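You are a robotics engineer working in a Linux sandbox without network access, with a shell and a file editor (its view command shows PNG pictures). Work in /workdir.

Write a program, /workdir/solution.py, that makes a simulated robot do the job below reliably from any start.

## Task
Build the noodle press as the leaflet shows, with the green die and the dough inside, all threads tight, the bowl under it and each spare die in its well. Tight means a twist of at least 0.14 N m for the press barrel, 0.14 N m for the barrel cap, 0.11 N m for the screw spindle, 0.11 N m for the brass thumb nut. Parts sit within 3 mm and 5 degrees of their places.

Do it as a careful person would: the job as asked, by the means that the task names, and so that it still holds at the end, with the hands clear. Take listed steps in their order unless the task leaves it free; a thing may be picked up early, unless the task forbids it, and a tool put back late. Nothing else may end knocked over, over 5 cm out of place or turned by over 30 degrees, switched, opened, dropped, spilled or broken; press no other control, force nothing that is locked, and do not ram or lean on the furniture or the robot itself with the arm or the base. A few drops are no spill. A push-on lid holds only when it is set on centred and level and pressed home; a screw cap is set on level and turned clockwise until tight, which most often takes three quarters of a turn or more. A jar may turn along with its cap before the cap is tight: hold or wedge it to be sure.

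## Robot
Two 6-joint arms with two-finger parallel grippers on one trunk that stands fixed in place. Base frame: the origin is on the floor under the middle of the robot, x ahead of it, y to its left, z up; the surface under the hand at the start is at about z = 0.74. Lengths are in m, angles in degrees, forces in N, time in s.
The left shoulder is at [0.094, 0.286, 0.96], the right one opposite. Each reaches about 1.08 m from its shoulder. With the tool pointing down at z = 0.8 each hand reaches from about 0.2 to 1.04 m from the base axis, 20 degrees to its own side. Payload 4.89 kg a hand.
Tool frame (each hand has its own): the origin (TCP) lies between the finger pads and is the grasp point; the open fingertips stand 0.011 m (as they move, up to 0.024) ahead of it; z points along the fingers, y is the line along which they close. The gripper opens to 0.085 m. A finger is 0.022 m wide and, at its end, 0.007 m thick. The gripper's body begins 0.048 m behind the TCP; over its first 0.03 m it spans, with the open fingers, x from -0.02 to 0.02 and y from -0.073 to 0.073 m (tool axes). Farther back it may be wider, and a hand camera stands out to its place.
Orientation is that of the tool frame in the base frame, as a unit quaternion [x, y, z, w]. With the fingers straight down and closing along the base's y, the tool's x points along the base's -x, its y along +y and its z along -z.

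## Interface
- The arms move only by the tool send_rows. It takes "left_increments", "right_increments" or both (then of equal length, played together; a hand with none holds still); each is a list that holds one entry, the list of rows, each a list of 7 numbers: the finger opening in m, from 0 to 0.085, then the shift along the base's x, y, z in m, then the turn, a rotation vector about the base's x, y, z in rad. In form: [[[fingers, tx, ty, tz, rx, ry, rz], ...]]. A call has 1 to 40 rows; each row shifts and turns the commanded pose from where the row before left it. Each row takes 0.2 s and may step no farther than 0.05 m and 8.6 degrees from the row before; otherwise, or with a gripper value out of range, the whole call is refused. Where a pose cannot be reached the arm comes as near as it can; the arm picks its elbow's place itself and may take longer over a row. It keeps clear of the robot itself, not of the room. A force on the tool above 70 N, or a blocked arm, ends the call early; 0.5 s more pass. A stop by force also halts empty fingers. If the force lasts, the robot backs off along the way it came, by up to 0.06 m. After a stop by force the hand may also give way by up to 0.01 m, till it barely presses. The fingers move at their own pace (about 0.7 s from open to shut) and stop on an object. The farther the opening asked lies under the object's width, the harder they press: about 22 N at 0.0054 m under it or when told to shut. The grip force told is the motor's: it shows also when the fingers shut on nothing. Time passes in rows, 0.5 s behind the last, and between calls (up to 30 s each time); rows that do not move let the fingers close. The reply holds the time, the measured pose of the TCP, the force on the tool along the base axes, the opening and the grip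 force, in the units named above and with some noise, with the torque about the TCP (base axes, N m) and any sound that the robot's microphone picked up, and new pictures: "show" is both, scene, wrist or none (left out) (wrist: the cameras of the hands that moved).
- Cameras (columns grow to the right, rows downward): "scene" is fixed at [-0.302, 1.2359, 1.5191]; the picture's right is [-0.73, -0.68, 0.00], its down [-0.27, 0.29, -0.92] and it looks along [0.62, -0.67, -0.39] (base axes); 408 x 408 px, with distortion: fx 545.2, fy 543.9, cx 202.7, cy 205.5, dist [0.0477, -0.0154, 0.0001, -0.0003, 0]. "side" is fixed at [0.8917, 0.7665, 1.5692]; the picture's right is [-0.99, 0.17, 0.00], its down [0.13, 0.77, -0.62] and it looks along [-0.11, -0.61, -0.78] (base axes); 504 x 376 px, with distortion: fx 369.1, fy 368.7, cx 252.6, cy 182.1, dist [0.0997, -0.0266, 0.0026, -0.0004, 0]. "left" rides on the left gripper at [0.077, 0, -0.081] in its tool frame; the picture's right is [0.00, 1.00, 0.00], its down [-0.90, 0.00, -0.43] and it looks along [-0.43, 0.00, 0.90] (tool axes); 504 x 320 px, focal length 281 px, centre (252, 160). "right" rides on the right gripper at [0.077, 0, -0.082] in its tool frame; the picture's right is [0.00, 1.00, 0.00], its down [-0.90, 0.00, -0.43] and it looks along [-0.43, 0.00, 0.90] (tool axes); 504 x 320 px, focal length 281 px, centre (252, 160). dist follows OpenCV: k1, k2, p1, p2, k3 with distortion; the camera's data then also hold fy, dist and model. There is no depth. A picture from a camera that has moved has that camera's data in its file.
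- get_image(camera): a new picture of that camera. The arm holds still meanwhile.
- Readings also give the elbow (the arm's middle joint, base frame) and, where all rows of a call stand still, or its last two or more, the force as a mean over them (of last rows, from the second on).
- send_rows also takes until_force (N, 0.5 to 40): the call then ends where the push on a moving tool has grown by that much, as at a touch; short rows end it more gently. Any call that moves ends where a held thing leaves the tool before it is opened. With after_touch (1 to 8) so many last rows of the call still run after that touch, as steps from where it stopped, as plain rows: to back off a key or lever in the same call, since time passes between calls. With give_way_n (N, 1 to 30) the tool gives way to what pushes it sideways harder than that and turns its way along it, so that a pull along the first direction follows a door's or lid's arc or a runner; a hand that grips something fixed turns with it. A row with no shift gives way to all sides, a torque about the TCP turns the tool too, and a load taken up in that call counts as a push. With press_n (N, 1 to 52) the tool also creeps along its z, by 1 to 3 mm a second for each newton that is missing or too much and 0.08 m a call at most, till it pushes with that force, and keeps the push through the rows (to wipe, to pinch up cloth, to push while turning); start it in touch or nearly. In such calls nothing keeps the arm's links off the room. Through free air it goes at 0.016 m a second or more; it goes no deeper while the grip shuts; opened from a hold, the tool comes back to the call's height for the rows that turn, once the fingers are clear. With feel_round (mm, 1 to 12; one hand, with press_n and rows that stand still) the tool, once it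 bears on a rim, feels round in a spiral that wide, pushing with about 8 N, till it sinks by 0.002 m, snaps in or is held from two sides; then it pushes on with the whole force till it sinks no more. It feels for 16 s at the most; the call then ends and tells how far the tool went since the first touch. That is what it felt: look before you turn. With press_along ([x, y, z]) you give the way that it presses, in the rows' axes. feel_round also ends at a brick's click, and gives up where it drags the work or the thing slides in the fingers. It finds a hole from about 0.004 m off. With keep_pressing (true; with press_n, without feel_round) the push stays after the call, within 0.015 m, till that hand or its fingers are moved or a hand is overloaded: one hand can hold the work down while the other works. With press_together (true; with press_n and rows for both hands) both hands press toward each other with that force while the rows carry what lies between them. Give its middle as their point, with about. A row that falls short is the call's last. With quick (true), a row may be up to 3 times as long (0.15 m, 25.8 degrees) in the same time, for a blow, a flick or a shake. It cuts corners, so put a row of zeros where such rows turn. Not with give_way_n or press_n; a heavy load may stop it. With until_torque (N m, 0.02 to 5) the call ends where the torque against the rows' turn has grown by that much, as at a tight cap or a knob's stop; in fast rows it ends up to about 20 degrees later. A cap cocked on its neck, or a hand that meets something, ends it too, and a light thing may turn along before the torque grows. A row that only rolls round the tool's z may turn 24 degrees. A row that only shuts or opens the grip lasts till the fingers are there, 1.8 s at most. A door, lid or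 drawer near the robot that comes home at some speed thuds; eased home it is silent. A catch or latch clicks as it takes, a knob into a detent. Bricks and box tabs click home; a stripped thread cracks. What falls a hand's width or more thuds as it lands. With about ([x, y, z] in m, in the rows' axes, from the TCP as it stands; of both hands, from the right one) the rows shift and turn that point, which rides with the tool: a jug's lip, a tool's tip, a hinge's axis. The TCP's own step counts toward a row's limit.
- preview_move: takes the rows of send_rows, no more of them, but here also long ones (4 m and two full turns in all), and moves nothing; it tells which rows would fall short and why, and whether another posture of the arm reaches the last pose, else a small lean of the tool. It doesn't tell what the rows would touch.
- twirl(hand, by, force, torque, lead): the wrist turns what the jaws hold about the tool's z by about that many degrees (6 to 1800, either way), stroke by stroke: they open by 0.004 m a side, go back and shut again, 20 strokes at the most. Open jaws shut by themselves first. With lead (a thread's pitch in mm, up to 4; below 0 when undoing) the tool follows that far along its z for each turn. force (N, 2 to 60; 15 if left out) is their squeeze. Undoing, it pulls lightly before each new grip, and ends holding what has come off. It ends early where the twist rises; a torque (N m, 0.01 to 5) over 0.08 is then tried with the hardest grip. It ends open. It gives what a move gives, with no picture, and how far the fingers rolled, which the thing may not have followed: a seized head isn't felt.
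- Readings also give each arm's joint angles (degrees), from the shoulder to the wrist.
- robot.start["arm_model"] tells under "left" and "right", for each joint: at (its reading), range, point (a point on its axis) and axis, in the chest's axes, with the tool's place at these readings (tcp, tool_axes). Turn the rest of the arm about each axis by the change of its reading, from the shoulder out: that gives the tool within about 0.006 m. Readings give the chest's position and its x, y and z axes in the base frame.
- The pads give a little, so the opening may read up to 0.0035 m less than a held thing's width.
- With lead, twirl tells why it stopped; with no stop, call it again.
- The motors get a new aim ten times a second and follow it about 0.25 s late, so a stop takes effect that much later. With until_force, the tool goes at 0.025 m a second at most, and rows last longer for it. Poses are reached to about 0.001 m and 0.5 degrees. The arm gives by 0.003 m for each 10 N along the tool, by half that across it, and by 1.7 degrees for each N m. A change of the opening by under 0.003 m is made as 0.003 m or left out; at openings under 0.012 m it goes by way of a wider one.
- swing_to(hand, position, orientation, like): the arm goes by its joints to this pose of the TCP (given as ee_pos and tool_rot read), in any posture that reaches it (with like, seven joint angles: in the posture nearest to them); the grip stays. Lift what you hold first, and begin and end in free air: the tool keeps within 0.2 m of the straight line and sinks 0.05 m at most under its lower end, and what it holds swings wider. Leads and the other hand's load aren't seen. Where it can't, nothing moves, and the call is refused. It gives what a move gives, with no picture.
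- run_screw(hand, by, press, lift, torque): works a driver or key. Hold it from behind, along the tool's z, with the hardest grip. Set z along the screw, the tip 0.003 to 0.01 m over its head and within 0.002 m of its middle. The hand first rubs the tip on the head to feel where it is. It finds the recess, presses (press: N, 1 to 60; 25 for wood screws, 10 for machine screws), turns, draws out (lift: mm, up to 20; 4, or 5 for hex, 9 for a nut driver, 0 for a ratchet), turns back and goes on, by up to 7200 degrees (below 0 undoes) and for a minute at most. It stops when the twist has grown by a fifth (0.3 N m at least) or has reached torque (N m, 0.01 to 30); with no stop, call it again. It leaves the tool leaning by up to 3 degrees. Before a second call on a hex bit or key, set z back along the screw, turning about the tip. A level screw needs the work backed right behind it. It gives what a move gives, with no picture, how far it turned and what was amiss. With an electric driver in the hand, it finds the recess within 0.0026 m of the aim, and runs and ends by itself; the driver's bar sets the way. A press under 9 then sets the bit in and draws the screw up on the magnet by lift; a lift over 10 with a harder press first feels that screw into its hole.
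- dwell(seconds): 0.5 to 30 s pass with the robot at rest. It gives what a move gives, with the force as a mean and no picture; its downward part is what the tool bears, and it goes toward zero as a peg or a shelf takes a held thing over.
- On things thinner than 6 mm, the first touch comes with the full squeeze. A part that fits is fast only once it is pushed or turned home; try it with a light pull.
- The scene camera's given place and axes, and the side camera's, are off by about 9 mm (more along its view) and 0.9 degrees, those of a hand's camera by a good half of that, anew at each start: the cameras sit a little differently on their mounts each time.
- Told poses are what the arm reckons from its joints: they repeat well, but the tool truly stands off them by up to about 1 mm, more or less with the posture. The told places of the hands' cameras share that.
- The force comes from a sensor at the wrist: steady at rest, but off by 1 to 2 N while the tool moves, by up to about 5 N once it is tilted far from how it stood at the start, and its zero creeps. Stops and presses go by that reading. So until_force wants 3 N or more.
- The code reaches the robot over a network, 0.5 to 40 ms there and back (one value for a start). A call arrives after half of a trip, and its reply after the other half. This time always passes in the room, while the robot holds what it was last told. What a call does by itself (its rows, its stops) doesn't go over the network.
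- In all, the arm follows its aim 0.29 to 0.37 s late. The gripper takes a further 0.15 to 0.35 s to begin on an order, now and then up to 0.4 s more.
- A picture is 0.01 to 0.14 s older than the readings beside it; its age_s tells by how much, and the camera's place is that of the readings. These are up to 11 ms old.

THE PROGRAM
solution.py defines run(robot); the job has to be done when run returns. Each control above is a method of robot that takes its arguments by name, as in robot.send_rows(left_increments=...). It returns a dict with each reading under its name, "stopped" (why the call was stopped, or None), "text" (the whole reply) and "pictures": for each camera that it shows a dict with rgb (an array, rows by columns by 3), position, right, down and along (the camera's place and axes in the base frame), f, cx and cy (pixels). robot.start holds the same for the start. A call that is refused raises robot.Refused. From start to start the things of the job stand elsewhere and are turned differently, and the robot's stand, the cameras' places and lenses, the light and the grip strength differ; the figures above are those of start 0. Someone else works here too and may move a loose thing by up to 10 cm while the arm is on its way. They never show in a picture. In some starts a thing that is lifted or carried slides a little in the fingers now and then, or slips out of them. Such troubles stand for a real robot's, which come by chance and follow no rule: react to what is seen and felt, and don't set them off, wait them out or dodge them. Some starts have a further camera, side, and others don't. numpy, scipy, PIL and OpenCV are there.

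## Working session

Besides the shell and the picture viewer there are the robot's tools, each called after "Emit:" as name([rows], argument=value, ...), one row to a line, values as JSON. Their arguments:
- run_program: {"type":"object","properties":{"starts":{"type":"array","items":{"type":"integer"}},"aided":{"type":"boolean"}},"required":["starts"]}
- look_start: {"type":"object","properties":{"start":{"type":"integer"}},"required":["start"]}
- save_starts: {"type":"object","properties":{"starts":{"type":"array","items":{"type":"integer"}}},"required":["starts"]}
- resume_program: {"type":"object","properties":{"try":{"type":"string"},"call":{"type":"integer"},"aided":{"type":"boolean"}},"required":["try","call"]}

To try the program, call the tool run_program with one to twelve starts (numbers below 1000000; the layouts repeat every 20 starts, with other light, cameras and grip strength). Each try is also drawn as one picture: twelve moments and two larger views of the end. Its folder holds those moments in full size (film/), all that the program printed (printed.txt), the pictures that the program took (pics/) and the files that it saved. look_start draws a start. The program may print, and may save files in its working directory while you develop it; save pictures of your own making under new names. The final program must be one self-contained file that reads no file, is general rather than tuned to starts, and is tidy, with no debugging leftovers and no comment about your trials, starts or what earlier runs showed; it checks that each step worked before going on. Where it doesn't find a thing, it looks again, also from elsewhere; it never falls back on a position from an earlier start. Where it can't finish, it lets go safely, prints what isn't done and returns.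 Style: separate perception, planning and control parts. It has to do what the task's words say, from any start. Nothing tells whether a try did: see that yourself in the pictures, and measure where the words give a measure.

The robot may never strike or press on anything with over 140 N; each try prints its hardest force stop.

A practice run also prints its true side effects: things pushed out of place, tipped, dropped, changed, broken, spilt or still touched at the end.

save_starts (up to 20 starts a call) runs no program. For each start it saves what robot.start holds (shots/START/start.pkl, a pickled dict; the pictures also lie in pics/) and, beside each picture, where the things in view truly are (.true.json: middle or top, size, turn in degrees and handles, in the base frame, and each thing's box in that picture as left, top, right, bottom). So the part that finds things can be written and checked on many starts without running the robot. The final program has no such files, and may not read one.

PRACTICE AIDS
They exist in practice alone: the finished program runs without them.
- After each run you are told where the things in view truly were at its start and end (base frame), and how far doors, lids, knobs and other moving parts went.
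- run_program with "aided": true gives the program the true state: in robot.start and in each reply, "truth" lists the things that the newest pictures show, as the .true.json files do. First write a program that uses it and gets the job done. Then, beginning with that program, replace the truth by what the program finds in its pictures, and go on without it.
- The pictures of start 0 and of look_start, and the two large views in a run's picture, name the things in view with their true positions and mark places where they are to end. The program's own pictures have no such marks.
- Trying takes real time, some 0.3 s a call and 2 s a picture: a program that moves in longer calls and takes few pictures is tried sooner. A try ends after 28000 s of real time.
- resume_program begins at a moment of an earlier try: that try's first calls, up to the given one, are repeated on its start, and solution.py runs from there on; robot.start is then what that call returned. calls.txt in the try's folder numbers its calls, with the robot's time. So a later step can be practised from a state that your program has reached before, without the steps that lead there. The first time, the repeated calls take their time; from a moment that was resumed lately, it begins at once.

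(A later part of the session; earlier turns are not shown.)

Emit:
run_program(starts=[212,213,214,215,216,217], aided=true)

```text
start 212: the program ran to its end; ended at 1358 s after 443 calls; force stops 0; side effects: none; picture: runs/046_start212/film.png
truly, at the start (base frame, m): noodle press stand middle [0.719, -0.091, 0.79], turned -86.0 degrees; enamel bowl middle [0.469, -0.015, 0.762], turned -14.0 degrees; green noodle die middle [0.473, -0.126, 0.746], turned -25.0 degrees; white noodle die middle [0.793, -0.47, 0.746], turned -147.0 degrees; orange noodle die middle [0.766, -0.279, 0.746], turned 135.0 degrees; blue noodle die middle [0.559, -0.392, 0.746], turned 155.0 degrees; rice dough middle [0.615, 0.325, 0.761], turned -109.0 degrees; brass piston middle [0.606, 0.135, 0.754], turned -3.0 degrees; red hand wheel middle [0.429, -0.389, 0.746], turned 134.0 degrees; press barrel middle [0.894, 0.123, 0.767], turned -129.0 degrees; barrel cap middle [0.491, 0.166, 0.754], turned -28.0 degrees; screw spindle middle [0.414, -0.243, 0.752], turned -161.0 degrees; brass thumb nut middle [0.698, 0.114, 0.749], turned 45.0 degrees; spindle holder middle [0.585, -0.29, 0.755], turned -90.0 degrees; green saucer middle [0.72, 0.25, 0.743], turned -90.0 degrees; leaflet middle [0.995, -0.201, 0.873], turned -84.0 degrees
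truly, at the end (base frame, m): noodle press stand middle [0.718, -0.091, 0.79], turned -86.0 degrees; enamel bowl middle [0.717, -0.057, 0.782], turned -68.0 degrees; green noodle die middle [0.715, -0.057, 0.843], turned -20.0 degrees; white noodle die middle [0.665, -0.194, 0.762], turned -113.0 degrees; orange noodle die middle [0.726, -0.189, 0.762], turned -161.0 degrees; blue noodle die middle [0.786, -0.184, 0.762], turned 159.0 degrees; rice dough middle [0.717, -0.057, 0.87], turned -102.0 degrees; brass piston middle [0.716, -0.057, 0.905], turned 6.0 degrees; red hand wheel middle [0.716, -0.056, 0.994], turned -122.0 degrees; press barrel middle [0.716, -0.056, 0.875], turned 169.0 degrees; barrel cap middle [0.716, -0.056, 0.923], turned 33.0 degrees; screw spindle middle [0.716, -0.056, 0.967], turned -125.0 degrees; brass thumb nut middle [0.716, -0.056, 1.009], turned -131.0 degrees
Trouble: INJECTED after barrel
Trouble: INJECTED round cap
Trouble: INJECTED touch spindle
Trouble: INJECTED touch thumb nut
The noodle press is built.
calls 443 s 1064

start 213: the program ran to its end; ended at 1454 s after 482 calls; force stops 0; side effects: none; picture: runs/046_start213/film.png
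truly, at the start (base frame, m): noodle press stand middle [0.701, -0.045, 0.79], turned -88.0 degrees; enamel bowl middle [0.401, 0.165, 0.762], turned -25.0 degrees; green noodle die middle [0.829, -0.311, 0.746], turned -166.0 degrees; white noodle die middle [0.819, -0.241, 0.746], turned 65.0 degrees; orange noodle die middle [0.853, 0.002, 0.746], turned 168.0 degrees; blue noodle die middle [0.421, -0.12, 0.746], turned 135.0 degrees; rice dough middle [0.914, 0.203, 0.761], turned 99.0 degrees; brass piston middle [0.821, 0.138, 0.754], turned -107.0 degrees; red hand wheel middle [0.583, -0.483, 0.746], turned -32.0 degrees; press barrel middle [0.94, 0.087, 0.767], turned 161.0 degrees; barrel cap middle [0.547, -0.038, 0.754], turned 26.0 degrees; screw spindle middle [0.523, -0.143, 0.752], turned 80.0 degrees; brass thumb nut middle [0.735, -0.342, 0.749], turned -49.0 degrees; green saucer middle [0.72, 0.25, 0.743], turned -90.0 degrees; spindle holder middle [0.585, -0.29, 0.755], turned -90.0 degrees; leaflet middle [0.98, -0.3, 0.873], turned -89.0 degrees
truly, at the end (base frame, m): noodle press stand middle [0.7, -0.044, 0.79], turned -88.0 degrees; enamel bowl middle [0.699, -0.008, 0.782], turned 43.0 degrees; green noodle die middle [0.699, -0.009, 0.843], turned -165.0 degrees; white noodle die middle [0.644, -0.144, 0.762], turned 97.0 degrees; orange noodle die middle [0.705, -0.142, 0.762], turned 126.0 degrees; blue noodle die middle [0.764, -0.14, 0.762], turned 92.0 degrees; rice dough middle [0.7, -0.009, 0.87], turned 105.0 degrees; brass piston middle [0.699, -0.009, 0.905], turned -105.0 degrees; red hand wheel middle [0.699, -0.009, 0.994], turned 92.0 degrees; press barrel middle [0.699, -0.009, 0.875], turned 92.0 degrees;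 barrel cap middle [0.699, -0.009, 0.923], turned 75.0 degrees; screw spindle middle [0.699, -0.009, 0.967], turned 92.0 degrees; brass thumb nut middle [0.699, -0.009, 1.009], turned 40.0 degrees
Trouble: the fingers missed the orange die
Trouble: the bowl left the fingers
Trouble: INJECTED after barrel
Trouble: INJECTED touch cap
Trouble: INJECTED after spindle
Trouble: INJECTED round thumb nut
The noodle press is built.
calls 482 s 1144

start 214: the program ran to its end; ended at 1389 s after 472 calls; force stops 0; side effects: none; picture: runs/046_start214/film.png
truly, at the start (base frame, m): noodle press stand middle [0.77, -0.12, 0.79], turned -90.0 degrees; enamel bowl middle [0.506, 0.086, 0.762], turned -66.0 degrees; green noodle die middle [0.508, -0.348, 0.746], turned -104.0 degrees; white noodle die middle [0.736, -0.355, 0.746], turned 104.0 degrees; orange noodle die middle [0.806, -0.338, 0.746], turned 36.0 degrees; blue noodle die middle [0.554, -0.217, 0.746], turned -126.0 degrees; rice dough middle [0.865, 0.236, 0.761], turned -170.0 degrees; brass piston middle [1.011, 0.115, 0.754], turned -61.0 degrees; red hand wheel middle [0.675, -0.504, 0.746], turned -175.0 degrees; press barrel middle [0.758, 0.359, 0.767], turned -74.0 degrees; barrel cap middle [0.733, 0.082, 0.754], turned -30.0 degrees; screw spindle middle [0.572, -0.138, 0.752], turned -73.0 degrees; brass thumb nut middle [0.629, -0.228, 0.749], turned -17.0 degrees; green saucer middle [0.77, 0.2, 0.743], turned -90.0 degrees; spindle holder middle [0.635, -0.34, 0.755], turned -90.0 degrees
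truly, at the end (base frame, m): noodle press stand middle [0.8, -0.124, 0.79], turned -90.0 degrees; enamel bowl middle [0.801, -0.089, 0.782], turned -93.0 degrees; green noodle die middle [0.801, -0.089, 0.843], turned -105.0 degrees; white noodle die middle [0.741, -0.223, 0.762], turned 105.0 degrees; orange noodle die middle [0.802, -0.222, 0.762], turned 95.0 degrees; blue noodle die middle [0.86, -0.221, 0.762], turned -156.0 degrees; rice dough middle [0.801, -0.09, 0.87], turned -169.0 degrees; brass piston middle [0.8, -0.09, 0.905], turned -62.0 degrees; red hand wheel middle [0.8, -0.089, 0.994], turned -16.0 degrees; press barrel middle [0.8, -0.089, 0.875], turned -138.0 degrees; barrel cap middle [0.8, -0.089, 0.923], turned 62.0 degrees; screw spindle middle [0.8, -0.089, 0.967], turned 72.0 degrees; brass thumb nut middle [0.8, -0.089, 1.009], turned 72.0 degrees
Trouble: INJECTED round barrel
Trouble: INJECTED after cap
Trouble: INJECTED round spindle
Trouble: INJECTED after thumb nut
The noodle press is built.
calls 472 s 1125

start 215: the program ran to its end; ended at 2551 s after 997 calls; force stops 0; side effects: np barrel on the floor; picture: runs/046_start215/film.png
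truly, at the start (base frame, m): noodle press stand middle [0.81, 0.012, 0.79], turned 90.0 degrees; enamel bowl middle [0.664, 0.235, 0.762], turned -93.0 degrees; green noodle die middle [0.822, -0.376, 0.746], turned 149.0 degrees; white noodle die middle [0.503, 0.008, 0.746], turned 170.0 degrees; orange noodle die middle [0.767, -0.249, 0.746], turned 82.0 degrees; blue noodle die middle [0.6, -0.145, 0.746], turned 164.0 degrees; rice dough middle [0.704, 0.381, 0.761], turned 151.0 degrees; brass piston middle [0.633, 0.042, 0.754], turned 74.0 degrees; red hand wheel middle [0.609, -0.448, 0.746], turned 151.0 degrees; press barrel middle [0.884, 0.202, 0.767], turned -160.0 degrees; barrel cap middle [0.547, 0.205, 0.754], turned 156.0 degrees; screw spindle middle [0.677, -0.052, 0.752], turned -6.0 degrees; brass thumb nut middle [0.565, 0.002, 0.749], turned -50.0 degrees; spindle holder middle [0.635, -0.24, 0.755], turned -90.0 degrees; green saucer middle [0.77, 0.3, 0.743], turned -90.0 degrees
truly, at the end (base frame, m): noodle press stand middle [0.81, 0.012, 0.79], turned 90.0 degrees; enamel bowl middle [0.808, -0.023, 0.782], turned -79.0 degrees; green noodle die middle [0.81, -0.023, 0.843], turned 150.0 degrees; white noodle die middle [0.869, 0.111, 0.762], turned -145.0 degrees; orange noodle die middle [0.808, 0.111, 0.762], turned 173.0 degrees; blue noodle die middle [0.749, 0.11, 0.762], turned 135.0 degrees; rice dough middle [0.704, 0.381, 0.761], turned 151.0 degrees; brass piston middle [0.633, 0.042, 0.754], turned 74.0 degrees; red hand wheel middle [0.609, -0.448, 0.746], turned 151.0 degrees; press barrel middle [0.119, 0.297, 0.046], turned -169.0 degrees; barrel cap middle [0.547, 0.205, 0.754], turned 156.0 degrees; screw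 spindle middle [0.677, -0.052, 0.752], turned -6.0 degrees; brass thumb nut middle [0.565, 0.002, 0.749], turned -50.0 degrees
Trouble: the orange die left the fingers
Trouble: the orange die left the fingers
Trouble: the bowl is not fast in its place
Trouble: the bowl is not fast in its place
Trouble: the barrel slid in the fingers
Trouble: the stand is nowhere to be seen
Trouble: the barrel left the fingers
Trouble: the barrel is nowhere to be seen
Trouble: the barrel is nowhere to be seen
Trouble: the barrel is nowhere to be seen
Trouble: the barrel is nowhere to be seen
Trouble: the barrel is nowhere to be seen
Trouble: the barrel is nowhere to be seen
Trouble: the barrel is nowhere to be seen
Trouble: the barrel is nowhere to be seen
Trouble: the barrel is nowhere to be seen
Giving up: the trouble persists
Not done: barrel, dough, piston, cap, spindle, wheel, thumb nut
calls 997 s 1939

start 216: the program ran to its end; ended at 1489 s after 489 calls; force stops 0; side effects: none; picture: runs/046_start216/film.png
truly, at the start (base frame, m): noodle press stand middle [0.77, -0.07, 0.79], turned -90.0 degrees; enamel bowl middle [0.57, 0.259, 0.762], turned 88.0 degrees; green noodle die middle [0.524, -0.38, 0.746], turned 56.0 degrees; white noodle die middle [0.796, -0.34, 0.746], turned 51.0 degrees; orange noodle die middle [0.721, -0.269, 0.746], turned 13.0 degrees; blue noodle die middle [0.731, -0.44, 0.746], turned 178.0 degrees; rice dough middle [0.763, 0.373, 0.761], turned -127.0 degrees; brass piston middle [0.888, 0.141, 0.754], turned -111.0 degrees; red hand wheel middle [0.658, -0.559, 0.746], turned -34.0 degrees; press barrel middle [0.742, 0.136, 0.767], turned 86.0 degrees; barrel cap middle [0.591, -0.074, 0.754], turned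 144.0 degrees; screw spindle middle [0.583, -0.19, 0.752], turned 126.0 degrees; brass thumb nut middle [0.869, -0.328, 0.749], turned -158.0 degrees; green saucer middle [0.77, 0.25, 0.743], turned -90.0 degrees; spindle holder middle [0.635, -0.29, 0.755], turned -90.0 degrees
truly, at the end (base frame, m): noodle press stand middle [0.77, -0.07, 0.79], turned -90.0 degrees; enamel bowl middle [0.772, -0.035, 0.782], turned 115.0 degrees; green noodle die middle [0.771, -0.035, 0.843], turned 56.0 degrees; white noodle die middle [0.711, -0.169, 0.762], turned 55.0 degrees; orange noodle die middle [0.769, -0.168, 0.762], turned 74.0 degrees; blue noodle die middle [0.829, -0.169, 0.762], turned 178.0 degrees; rice dough middle [0.771, -0.036, 0.87], turned -130.0 degrees; brass piston middle [0.771, -0.035, 0.905], turned -116.0 degrees; red hand wheel middle [0.771, -0.035, 0.994], turned 75.0 degrees; press barrel middle [0.77, -0.035, 0.875], turned -13.0 degrees; barrel cap middle [0.77, -0.035, 0.923], turned -158.0 degrees; screw spindle middle [0.77, -0.035, 0.967], turned -108.0 degrees; brass thumb nut middle [0.77, -0.035, 1.009], turned -103.0 degrees
Trouble: INJECTED touch barrel
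Trouble: INJECTED round cap
Trouble: INJECTED after spindle
Trouble: the thumb nut left the fingers
The noodle press is built.
calls 489 s 1215

start 217: the program ran to its end; ended at 1458 s after 494 calls; force stops 0; side effects: none; picture: runs/046_start217/film.png
truly, at the start (base frame, m): noodle press stand middle [0.803, 0.015, 0.79], turned -84.0 degrees; enamel bowl middle [0.719, 0.262, 0.762], turned -91.0 degrees; green noodle die middle [0.893, -0.333, 0.746], turned 68.0 degrees; white noodle die middle [0.597, -0.173, 0.746], turned 157.0 degrees; orange noodle die middle [0.836, -0.195, 0.746], turned -5.0 degrees; blue noodle die middle [0.625, 0.029, 0.746], turned 91.0 degrees; rice dough middle [0.979, 0.159, 0.761], turned 151.0 degrees; brass piston middle [0.612, 0.185, 0.754], turned -73.0 degrees; red hand wheel middle [0.702, -0.426, 0.746], turned 18.0 degrees; press barrel middle [0.868, 0.222, 0.767], turned -23.0 degrees; barrel cap middle [0.628, 0.397, 0.754], turned 41.0 degrees; screw spindle middle [0.738, -0.289, 0.752], turned -130.0 degrees; brass thumb nut middle [0.597, -0.287, 0.749], turned 150.0 degrees; spindle holder middle [0.685, -0.19, 0.755], turned -90.0 degrees; green saucer middle [0.82, 0.35, 0.743], turned -90.0 degrees; leaflet middle [1.071, -0.184, 0.873], turned -98.0 degrees
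truly, at the end (base frame, m): noodle press stand middle [0.804, 0.015, 0.79], turned -84.0 degrees; enamel bowl middle [0.801, 0.05, 0.782], turned -130.0 degrees; green noodle die middle [0.801, 0.05, 0.843], turned 74.0 degrees; white noodle die middle [0.754, -0.088, 0.762], turned 163.0 degrees; orange noodle die middle [0.814, -0.083, 0.762], turned 84.0 degrees; blue noodle die middle [0.874, -0.076, 0.762], turned 52.0 degrees; rice dough middle [0.801, 0.05, 0.87], turned 156.0 degrees; brass piston middle [0.801, 0.05, 0.905], turned -64.0 degrees; red hand wheel middle [0.8, 0.05, 0.994], turned 123.0 degrees; press barrel middle [0.8, 0.05, 0.875], turned 104.0 degrees; barrel cap middle [0.8, 0.05, 0.923], turned 121.0 degrees; screw spindle middle [0.8, 0.05, 0.967], turned -61.0 degrees; brass thumb nut middle [0.8, 0.05, 1.009], turned -117.0 degrees
Trouble: the fingers missed the orange die
Trouble: INJECTED touch barrel
Trouble: INJECTED touch cap
Trouble: INJECTED touch spindle
Trouble: INJECTED touch thumb nut
The noodle press is built.
calls 494 s 1126
```

```bash
cd /workdir; grep -n "PRINT\|>> do\|>> find\|sees_home" runs/046_start215/log.txt | cut -c1-140 | head -70; cat tools/brief.py
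```

```text
106:[57] >> do orange die t=115
122:[66] PRINT Trouble: the orange die left the fingers
125:[67] >> do orange die t=133
126:[67] >> find orange die t=133
158:[85] PRINT Trouble: the orange die left the fingers
161:[86] >> do orange die t=164
162:[86] >> find orange die t=164
212:[115] >> sees_home orange die t=229
216:[116] >> do blue die t=229
245:[131] >> sees_home blue die t=251
249:[132] >> do white die t=252
281:[149] >> sees_home white die t=276
285:[150] >> do bowl t=276
336:[178] >> sees_home bowl t=328
359:[185] PRINT Trouble: the bowl is not fast in its place
361:[185] >> do bowl t=339
362:[185] >> sees_home bowl t=339
396:[198] >> sees_home bowl t=359
419:[205] PRINT Trouble: the bowl is not fast in its place
421:[205] >> do bowl t=370
422:[205] >> sees_home bowl t=370
456:[218] >> sees_home bowl t=389
460:[219] >> do green die t=390
488:[234] >> sees_home green die t=410
493:[235] >> do barrel t=410
551:[263] PRINT Trouble: the barrel slid in the fingers
553:[263] >> find stand t=458
686:[347] PRINT Trouble: the stand is nowhere to be seen
688:[347] >> find stand t=628
704:[356] PRINT Trouble: the barrel left the fingers
707:[357] >> do barrel t=661
708:[357] >> find stand t=661
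713:[359] >> find barrel t=665
814:[417] >> sees_home barrel t=750
841:[424] PRINT Trouble: the barrel is nowhere to be seen
843:[424] >> do barrel t=766
844:[424] >> find stand t=766
849:[426] >> find barrel t=773
962:[491] >> sees_home barrel t=905
965:[492] >> find stand t=908
991:[500] PRINT Trouble: the barrel is nowhere to be seen
993:[500] >> do barrel t=927
994:[500] >> find stand t=927
999:[502] >> find barrel t=932
1101:[561] >> sees_home barrel t=1028
1104:[562] >> find stand t=1031
1130:[570] PRINT Trouble: the barrel is nowhere to be seen
1132:[570] >> do barrel t=1053
1133:[570] >> find stand t=1053
1138:[572] >> find barrel t=1059
1240:[631] >> sees_home barrel t=1156
1265:[638] PRINT Trouble: the barrel is nowhere to be seen
1267:[638] >> do barrel t=1174
1268:[638] >> find stand t=1174
1273:[640] >> find barrel t=1179
1375:[699] >> sees_home barrel t=1272
1400:[706] PRINT Trouble: the barrel is nowhere to be seen
1402:[706] >> do barrel t=1292
1403:[706] >> find stand t=1292
1408:[708] >> find barrel t=1298
1510:[767] >> sees_home barrel t=1404
1535:[774] PRINT Trouble: the barrel is nowhere to be seen
1537:[774] >> do barrel t=1420
1538:[774] >> find stand t=1420
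1543:[776] >> find barrel t=1426
1669:[849] >> sees_home barrel t=1664
1672:[850] >> find stand t=1668
1698:[858] PRINT Trouble: the barrel is nowhere to be seen
1700:[858] >> do barrel t=1695
1701:[858] >> find stand t=1695
import sys,re
# usage: brief.py log [from_call] [to_call]
f=sys.argv[1]; a=int(sys.argv[2]) if len(sys.argv)>2 else 0; b=int(sys.argv[3]) if len(sys.argv)>3 else 9999
cur=''
for l in open(f):
    m=re.match(r'\[(\d+)\]',l)
    n=int(m.group(1)) if m else a
    if '>> do ' in l: cur=l.split('>> do ')[1].split(' t=')[0]
    if not a<=n<=b: continue
    l=l.rstrip().replace('send_rows ','').replace('the force on the tool changed by as much as was asked','TOUCH').replace('until_force','uf').replace('(right hand)','').replace('(left hand)','')
    l=re.sub(r'; the commanded pose.*','',l); l=re.sub(r'\s+',' ',l)
    if 'locate' in l and cur not in l and 'stand' not in l and 'holder' not in l: continue
    if ' pic ' in l or ' miss ' in l: continue
    print(l[:190])
```

```bash
cd /workdir && python3 tools/brief.py runs/046_start215/log.txt 172 219 | cut -c1-150; echo ....; python3 tools/brief.py runs/046_start215/log.txt 255 300 | cut -c1-150;  echo ....; python3 tools/brief.py runs/046_start215/log.txt 345 359 | cut -c1-150
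```

```text
[172] right {} 5 [879.9 -74.5 70.8] F [1.4 0.6 0.1] open 19.9 0.0
[173] right {} 7 [876.1 -93.2 127.6] F [ 1.1 0.4 -0.7] open 19.9 0.0
[174] right {} 30 [909.3 -29.6 96.8] F [ 0.2 -0.1 0.2] open 60.1 0.1
[175] right {'uf': 5.0} 10 [910. -29.6 67.5] F [-0.2 0. 0.1] open 60.1 0.0
[176] right {'uf': 6.0} 32 [871.2 -29.7 67.7] F [2. 1.2 0.2] open 60.1 0.5 stopped in row 29 : TOUCH
[177] right {} 7 [881.1 -30.3 66.2] F [0. 0.2 0.1] open 60.1 0.1
[178] right {} 8 [878.3 -30.2 126.5] F [ 0.2 -0.1 -0.2] open 60.1 0.1
[178] >> sees_home bowl t=328
[179] locate stand sup 0.50 seen 0.47 moved [2.3 6.9 0. ] 1.4° err[ 1.9 -0.5 0. ] tilt 0/0
[179] locate bowl sup 0.75 seen 0.40 moved [ 2.1 -6.4 0. ] 0.0° err[0. 0. 0.] tilt 0/0
[180] right {} 28 [792. -30.4 203.5] F [-0.1 0. 0.2] open 60.1 0.2
[181] locate stand sup 0.77 seen 0.67 moved [-2.2 1. 0. ] 1.2° err[-0.4 0.5 0.1] tilt 0/0
[181] locate bowl sup 0.70 seen 0.56 moved [ 4.6 -7.3 0. ] 0.0° err[-0.5 0.2 0. ] tilt 0/0
[182] right {} 20 [826.8 -37.7 204.4] F [-0.4 -0.3 0.1] open 60.1 0.0
[183] locate stand sup 0.76 seen 0.67 moved [-0. 0.1 0. ] 0.1° err[-0.4 0.7 0.1] tilt 0/0
[183] locate bowl sup 0.72 seen 0.55 moved [ 5.6 -7.5 0. ] 0.0° err[0.4 0.2 0.1] tilt 0/0
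[184] right {} 35 [814.4 -0.4 204. ] F [ 0.3 -0.2 -0.2] open 60.1 0.1
[185] locate stand sup 0.69 seen 0.59 moved [0.3 0.1 0. ] 0.1° err[-0.1 0.8 0.1] tilt 0/0
[185] locate bowl sup 0.66 seen 0.56 moved [ 5.6 -7.7 0. ] 0.0° err[0.7 0.1 0.1] tilt 0/0
[185] PRINT Trouble: the bowl is not fast in its place
[185] >> recover t=339
[185] >> do bowl t=339
[185] >> sees_home bowl t=339
[186] locate stand sup 0.69 seen 0.59 moved [ 0. -0. 0.] 0.0° err[-0.1 0.7 0.1] tilt 0/0
[186] locate bowl sup 0.66 seen 0.56 moved [ 5.6 -7.7 0. ] 0.0° err[0.8 0.1 0.1] tilt 0/0
[187] right {} 20 [788.8 -28.6 203.8] F [-0.3 0.1 0.1] open 60.1 0.1
[188] locate stand sup 0.79 seen 0.64 moved [-0.2 -0.3 0. ] 0.1° err[-0.3 0.5 0.1] tilt 0/0
[188] locate bowl sup 0.68 seen 0.56 moved [ 4.7 -7.5 -0. ] 0.0° err[-0.5 0. 0.1] tilt 0/0
[189] right {} 20 [826.8 -37.9 203.9] F [-0.3 -0.5 -0.2] open 60.1 0.1
[190] locate stand sup 0.76 seen 0.67 moved [-0.1 0.2 0. ] 0.0° err[-0.4 0.6 0.1] tilt 0/0
[190] locate bowl sup 0.72 seen 0.55 moved [ 5.6 -7.5 0. ] 0.0° err[0.4 0.2 0.1] tilt 0/0
[191] right {} 35 [814. -0.4 204.1] F [ 0.5 -0.4 0. ] open 60.1 0.1
[192] locate stand sup 0.70 seen 0.60 moved [-0. 0.3 0. ] 0.1° err[-0.4 0.9 0.1] tilt 0/0
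[192] locate bowl sup 0.62 seen 0.56 moved [ 5.4 -7.7 0. ] 0.0° err[0.2 0.2 0.1] tilt 0/0
[193] right {} 40 [874.4 -24.8 123.8] F [-0.1 0.1 0.8] open 60.1 0.1
[194] right {} 3 [881.4 -21.5 96.7] F [-0.2 -0.2 0.1] open 60.1 0.2
[195] right {'uf': 5.0} 10 [881. -21.7 67.5] F [0.5 0.3 0.4] open 60.1 0.0
[196] right {'uf': 6.0} 13 [873.9 -22.4 67.5] F [-0.1 0.4 0.1] open 60.1 0.1 stopped in row 8 : TOUCH
[197] right {} 6 [882.2 -20.9 66.8] F [ 0.4 0. -0.4] open 60.1 0.1
[198] right {} 7 [882. -21.1 121.1] F [0. 0. 0.2] open 60.1 0.1
[198] >> sees_home bowl t=359
[199] locate stand sup 0.68 seen 0.44 moved [ 0.1 -0.3 0. ] 0.1° err[-0.4 0.6 0.2] tilt 0/0
[199] locate bowl sup 0.78 seen 0.40 moved [ 2.4 -3.9 0. ] 0.0° err[0.2 0.7 0.2] tilt 0/0
[200] right {} 27 [788.9 -29.4 204.7] F [ 0.1 -0.3 0. ] open 60.1 0.1
[201] locate stand sup 0.77 seen 0.64 moved [-0.1 -0.3 0. ] 0.1° err[-0.4 0.3 0.2] tilt 0/0
[201] locate bowl sup 0.54 seen 0.56 moved [ 2.3 -3.2 0. ] 0.0° err[0.1 1.1 0.2] tilt 0/0
[202] right {} 20 [826.3 -37.2 203.6] F [-0.1 -0.3 -0.1] open 60.1 0.1
[203] locate stand sup 0.76 seen 0.67 moved [0.1 0.3 0. ] 0.1° err[-0.4 0.6 0.2] tilt 0/0
[203] locate bowl sup 0.68 seen 0.56 moved [ 2.8 -4. 0. ] 0.0° err[0.6 0.6 0.2] tilt 0/0
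[204] right {} 35 [814.2 -1. 204.7] F [0.7 0.5 0.1] open 60.1 0.0
[205] locate stand sup 0.70 seen 0.60 moved [ 0.2 0.2 -0. ] 0.1° err[-0.2 0.8 0.2] tilt 0/0
[205] locate bowl sup 0.63 seen 0.57 moved [ 2.6 -4. 0. ] 0.0° err[0.7 0.8 0.2] tilt 0/0
[205] PRINT Trouble: the bowl is not fast in its place
[205] >> recover t=370
[205] >> do bowl t=370
[205] >> sees_home bowl t=370
[206] locate stand sup 0.71 seen 0.60 moved [-0. 0. 0.] 0.0° err[-0.2 0.8 0.2] tilt 0/0
[206] locate bowl sup 0.62 seen 0.56 moved [ 2.6 -4. 0. ] 0.0° err[0.7 0.8 0.2] tilt 0/0
[207] right {} 20 [789.8 -29.6 204.1] F [0.2 0. 0.3] open 60.1 0.1
[208] locate stand sup 0.77 seen 0.67 moved [-0.3 -0.4 0. ] 0.1° err[-0.5 0.4 0.2] tilt 0/0
[208] locate bowl sup 0.63 seen 0.55 moved [ 2.1 -4.3 0. ] 0.0° err[-0.2 0.1 0.2] tilt 0/0
[209] right {} 20 [825.8 -36.8 203.7] F [-0.4 -0.1 -0.2] open 60.1 0.0
[210] locate stand sup 0.76 seen 0.67 moved [0.1 0.3 0. ] 0.0° err[-0.4 0.7 0.2] tilt 0/0
[210] locate bowl sup 0.69 seen 0.56 moved [ 2.8 -4.1 0. ] 0.0° err[0.6 0.7 0.2] tilt 0/0
[211] right {} 35 [814.2 -0.1 204.6] F [0.4 0. 0.1] open 60.1 0.0
[212] locate stand sup 0.69 seen 0.59 moved [0.1 0.3 0. ] 0.1° err[-0.3 1. 0.2] tilt 0/0
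[212] locate bowl sup 0.62 seen 0.56 moved [ 2.6 -4.1 0. ] 0.0° err[0.5 0.8 0.2] tilt 0/0
[213] right {} 40 [871.8 -25.4 123.7] F [ 0.2 -0.2 0.5] open 60.1 0.0
[214] right {} 3 [878.5 -22.5 96.7] F [-0.2 -0.1 0. ] open 60.1 0.0
[215] right {'uf': 5.0} 10 [878.8 -20.8 67.2] F [0.5 0. 0.4] open 60.1 0.0
[216] right {'uf': 6.0} 11 [864.8 -21.5 67.6] F [ 4.6 -0.8 1.1] open 60.1 0.5
[217] right {} 7 [872.3 -20.6 67. ] F [ 0.3 -0.1 0.2] open 60.1 0.0
[218] right {} 8 [872.4 -20.8 127.1] F [0.2 0. 0. ] open 60.1 0.0
[218] >> sees_home bowl t=389
[219] locate stand sup 0.71 seen 0.54 moved [-0. -0.6 0. ] 0.2° err[-0.4 0.4 0.2] tilt 0/0
[219] locate bowl sup 0.76 seen 0.42 moved [-1.8 0. 0. ] 0.0° err[0.1 0.4 0.2] tilt 0/0
[219] >> do green die t=390
....
[255] left {} 2 [599.1 319.6 114.3] F [-0.1 0.3 0.4] open 56.6 0.1
[256] left {'uf': 5.0} 10 [600.2 320.6 83.6] F [-0.5 -0.2 0.3] open 56.6 0.0
[257] left {} 5 [600.1 320.4 83.6] F [-0.8 -0.7 0.7] open 43.7 39.8
[259] left {'uf': 7.0} 7 [599.8 320.6 103.6] F [ 0.2 -0.2 -4.1] open 43.7 39.3
[259] >> hover_over t=452
[260] left {} 24 [810.7 -21.5 215.1] F [-0.3 0.3 -3.3] open 43.7 38.9
[261] left {'uf': 8.0} 2 [809.4 -21.5 207.6] F [-0.2 -0.5 -2.7] open 43.7 38.2
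[262] left {} 2 [809.2 -21.4 207.6] F [ 0. -0.7 -2.7] open 43.7 38.2
[263] locate stand sup 0.50 seen 0.22 moved [-0.8 -0.8 0. ] 0.3° err[-1.4 -0.3 0.2] tilt 0/0
[263] imprint 14 L0 0.11
[263] PRINT Trouble: the barrel slid in the fingers
[263] >> recover t=458
[263] >> find stand t=458
[264] left {} 10 [818.4 30. 246.9] F [-0.1 -0.5 -4.3] open 43.7 39.4
[265] left {'uf': 8.0} 2 [821.1 45.3 254.3] F [ 0.2 -0.3 -3.9] open 43.7 38.6
[266] left {} 2 [821.1 45.3 254.1] F [ 0.2 -0.4 -4.3] open 43.7 39.1
[267] search stand score 0.37 [808.8 12.6 739.9] err[-1.2 0.6 -0.1] tilt 0/0
[268] left {} 7 [806.8 45.7 253.7] F [-0.1 0.1 -3.1] open 43.7 39.3
[269] left {'uf': 8.0} 2 [802.8 46.4 253.2] F [-0.1 -0.2 -3.3] open 43.7 38.2
[270] left {} 2 [802.8 46.4 253.3] F [-0.1 0. -3. ] open 43.7 38.8
[271] search stand score 0.18 [809.6 1.6 740. ] err[ -0.4 -10.4 -0. ] tilt 0/0
[272] left {} 18 [455. 68.5 307.1] F [-0.1 0.2 -3.7] open 43.7 38.7
[273] left {'uf': 8.0} 2 [423. 69.4 312.5] F [-0.1 0.5 -4.8] open 43.7 38.4
[274] left {} 2 [423.4 69.4 312.5] F [ 0.2 0.5 -5.1] open 43.7 38.8
[276] left {} 12 [423.3 350.2 311.2] F [ 0.1 -0.9 -5. ] open 43.7 39.2
[277] left {'uf': 8.0} 2 [423.7 390.1 311.7] F [-0.4 0.1 -4.8] open 43.7 38.8
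[278] left {} 2 [423.7 390.2 311.7] F [-0.3 -0.1 -4.6] open 43.7 38.6
[280] left {} 10 [645.2 389.6 311.6] F [ 0.4 0.2 -4.6] open 43.7 39.0
[281] left {'uf': 8.0} 2 [682.9 390.4 312.5] F [-0.4 0.2 -4.6] open 43.7 38.8
[282] left {} 2 [682.9 390.4 312.6] F [-0.3 0.3 -4.6] open 43.7 38.4
[284] left {} 12 [683. 118.3 311.4] F [-0.2 1.1 -4.6] open 43.7 38.5
[285] left {'uf': 8.0} 2 [683.3 80.3 311.8] F [ 0.8 0.8 -4.5] open 43.7 38.6
[286] left {} 2 [683.3 80.5 311.8] F [ 0.6 0.9 -4.4] open 43.7 38.6
[288] left {} 24 [809.2 93.7 306.6] F [-0.5 0. -2.8] open 43.7 39.1
[289] left {'uf': 8.0} 2 [817.2 94.4 305.9] F [-0.9 0. -2.1] open 43.7 39.4
[290] left {} 2 [817.2 94.4 306. ] F [-0.8 0.1 -2.2] open 43.7 38.6
[292] left {} 11 [810.9 340.7 305.8] F [-0.4 -0.6 -2.8] open 43.7 38.7
[293] left {'uf': 8.0} 2 [809.8 379.5 306.2] F [-0.3 -0.3 -2.9] open 43.7 39.0
[294] left {} 2 [809.8 379.5 306.3] F [-0.4 -0.4 -2.8] open 43.7 39.4
[296] left {} 25 [377.6 539.1 300.2] F [-0.1 0.3 -3.7] open 43.7 39.0
[297] left {'uf': 8.0} 2 [349.8 550.3 299.9] F [ 0.7 -0.4 -3.9] open 43.7 38.9
[298] left {} 2 [349.9 550.3 300. ] F [ 0.7 -0.7 -3.7] open 43.7 38.9
[299] right {} 14 [422.9 -69.7 312.1] F [-0.2 0. 1.3] open 53.0 0.1
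....
[345] left {'uf': 8.0} 2 [889.6 455.5 246.1] F [-0.4 -0.1 -2.9] open 43.7 38.5
[346] left {} 2 [889.5 455.4 246.1] F [-0.5 -0.2 -2.9] open 43.7 39.1
[347] search stand score 0.36 [809.3 12.6 740.2] err[-0.7 0.6 0.2] tilt 0/0
[347] search stand score 0.36 [809.3 12.6 740.2] err[-0.7 0.6 0.2] tilt 0/0
[347] PRINT Trouble: the stand is nowhere to be seen
[347] >> recover t=628
[347] >> find stand t=628
[348] left {} 19 [826.2 76.9 252.9] F [ 0.3 0.1 -3.5] open 43.7 38.3
[349] left {'uf': 8.0} 2 [820.7 45.4 253.6] F [ 0.4 0.3 -3.9] open 43.7 39.0
[350] left {} 2 [820.7 45.5 253.5] F [ 0.4 0.4 -3.8] open 43.7 38.7
[351] search stand score 0.36 [809.2 12.7 740. ] err[-0.8 0.7 -0. ] tilt 0/0
[352] left {} 7 [807.2 46.9 254.3] F [ 0.3 0.4 -3.4] open 43.7 38.8
[353] left {'uf': 8.0} 2 [802.8 45.4 253.6] F [ 0.8 -0.3 -3.1] open 43.7 38.1
[354] left {} 2 [802.8 45.5 253.2] F [ 0.6 -0.1 -3.2] open 43.7 38.0
[355] search stand score 0.36 [809.6 12.3 739.9] err[-0.4 0.3 -0.1] tilt 0/0
[356] left {} 18 [418. 31.2 251.9] F [ 0.4 -0.2 -1.4] open 33.5 0.0 stopped in row 18 : the held thing left the tool
[356] PRINT Trouble: the barrel left the fingers
[356] >> recover t=660
[357] left {} 5 [418. 31.2 252. ] F [ 0.6 -0.3 -1.3] open 55.0 0.0 heard: thud, thud
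[357] >> do barrel t=661
[357] >> find stand t=661
[358] left {} 14 [820.7 44.7 253.4] F [-0.3 -0.6 -0.1] open 55.0 0.0
[359] search stand score 0.65 [809.2 12.8 740.1] err[-0.8 0.8 0.1] tilt 0/0
[359] >> find barrel t=665
```

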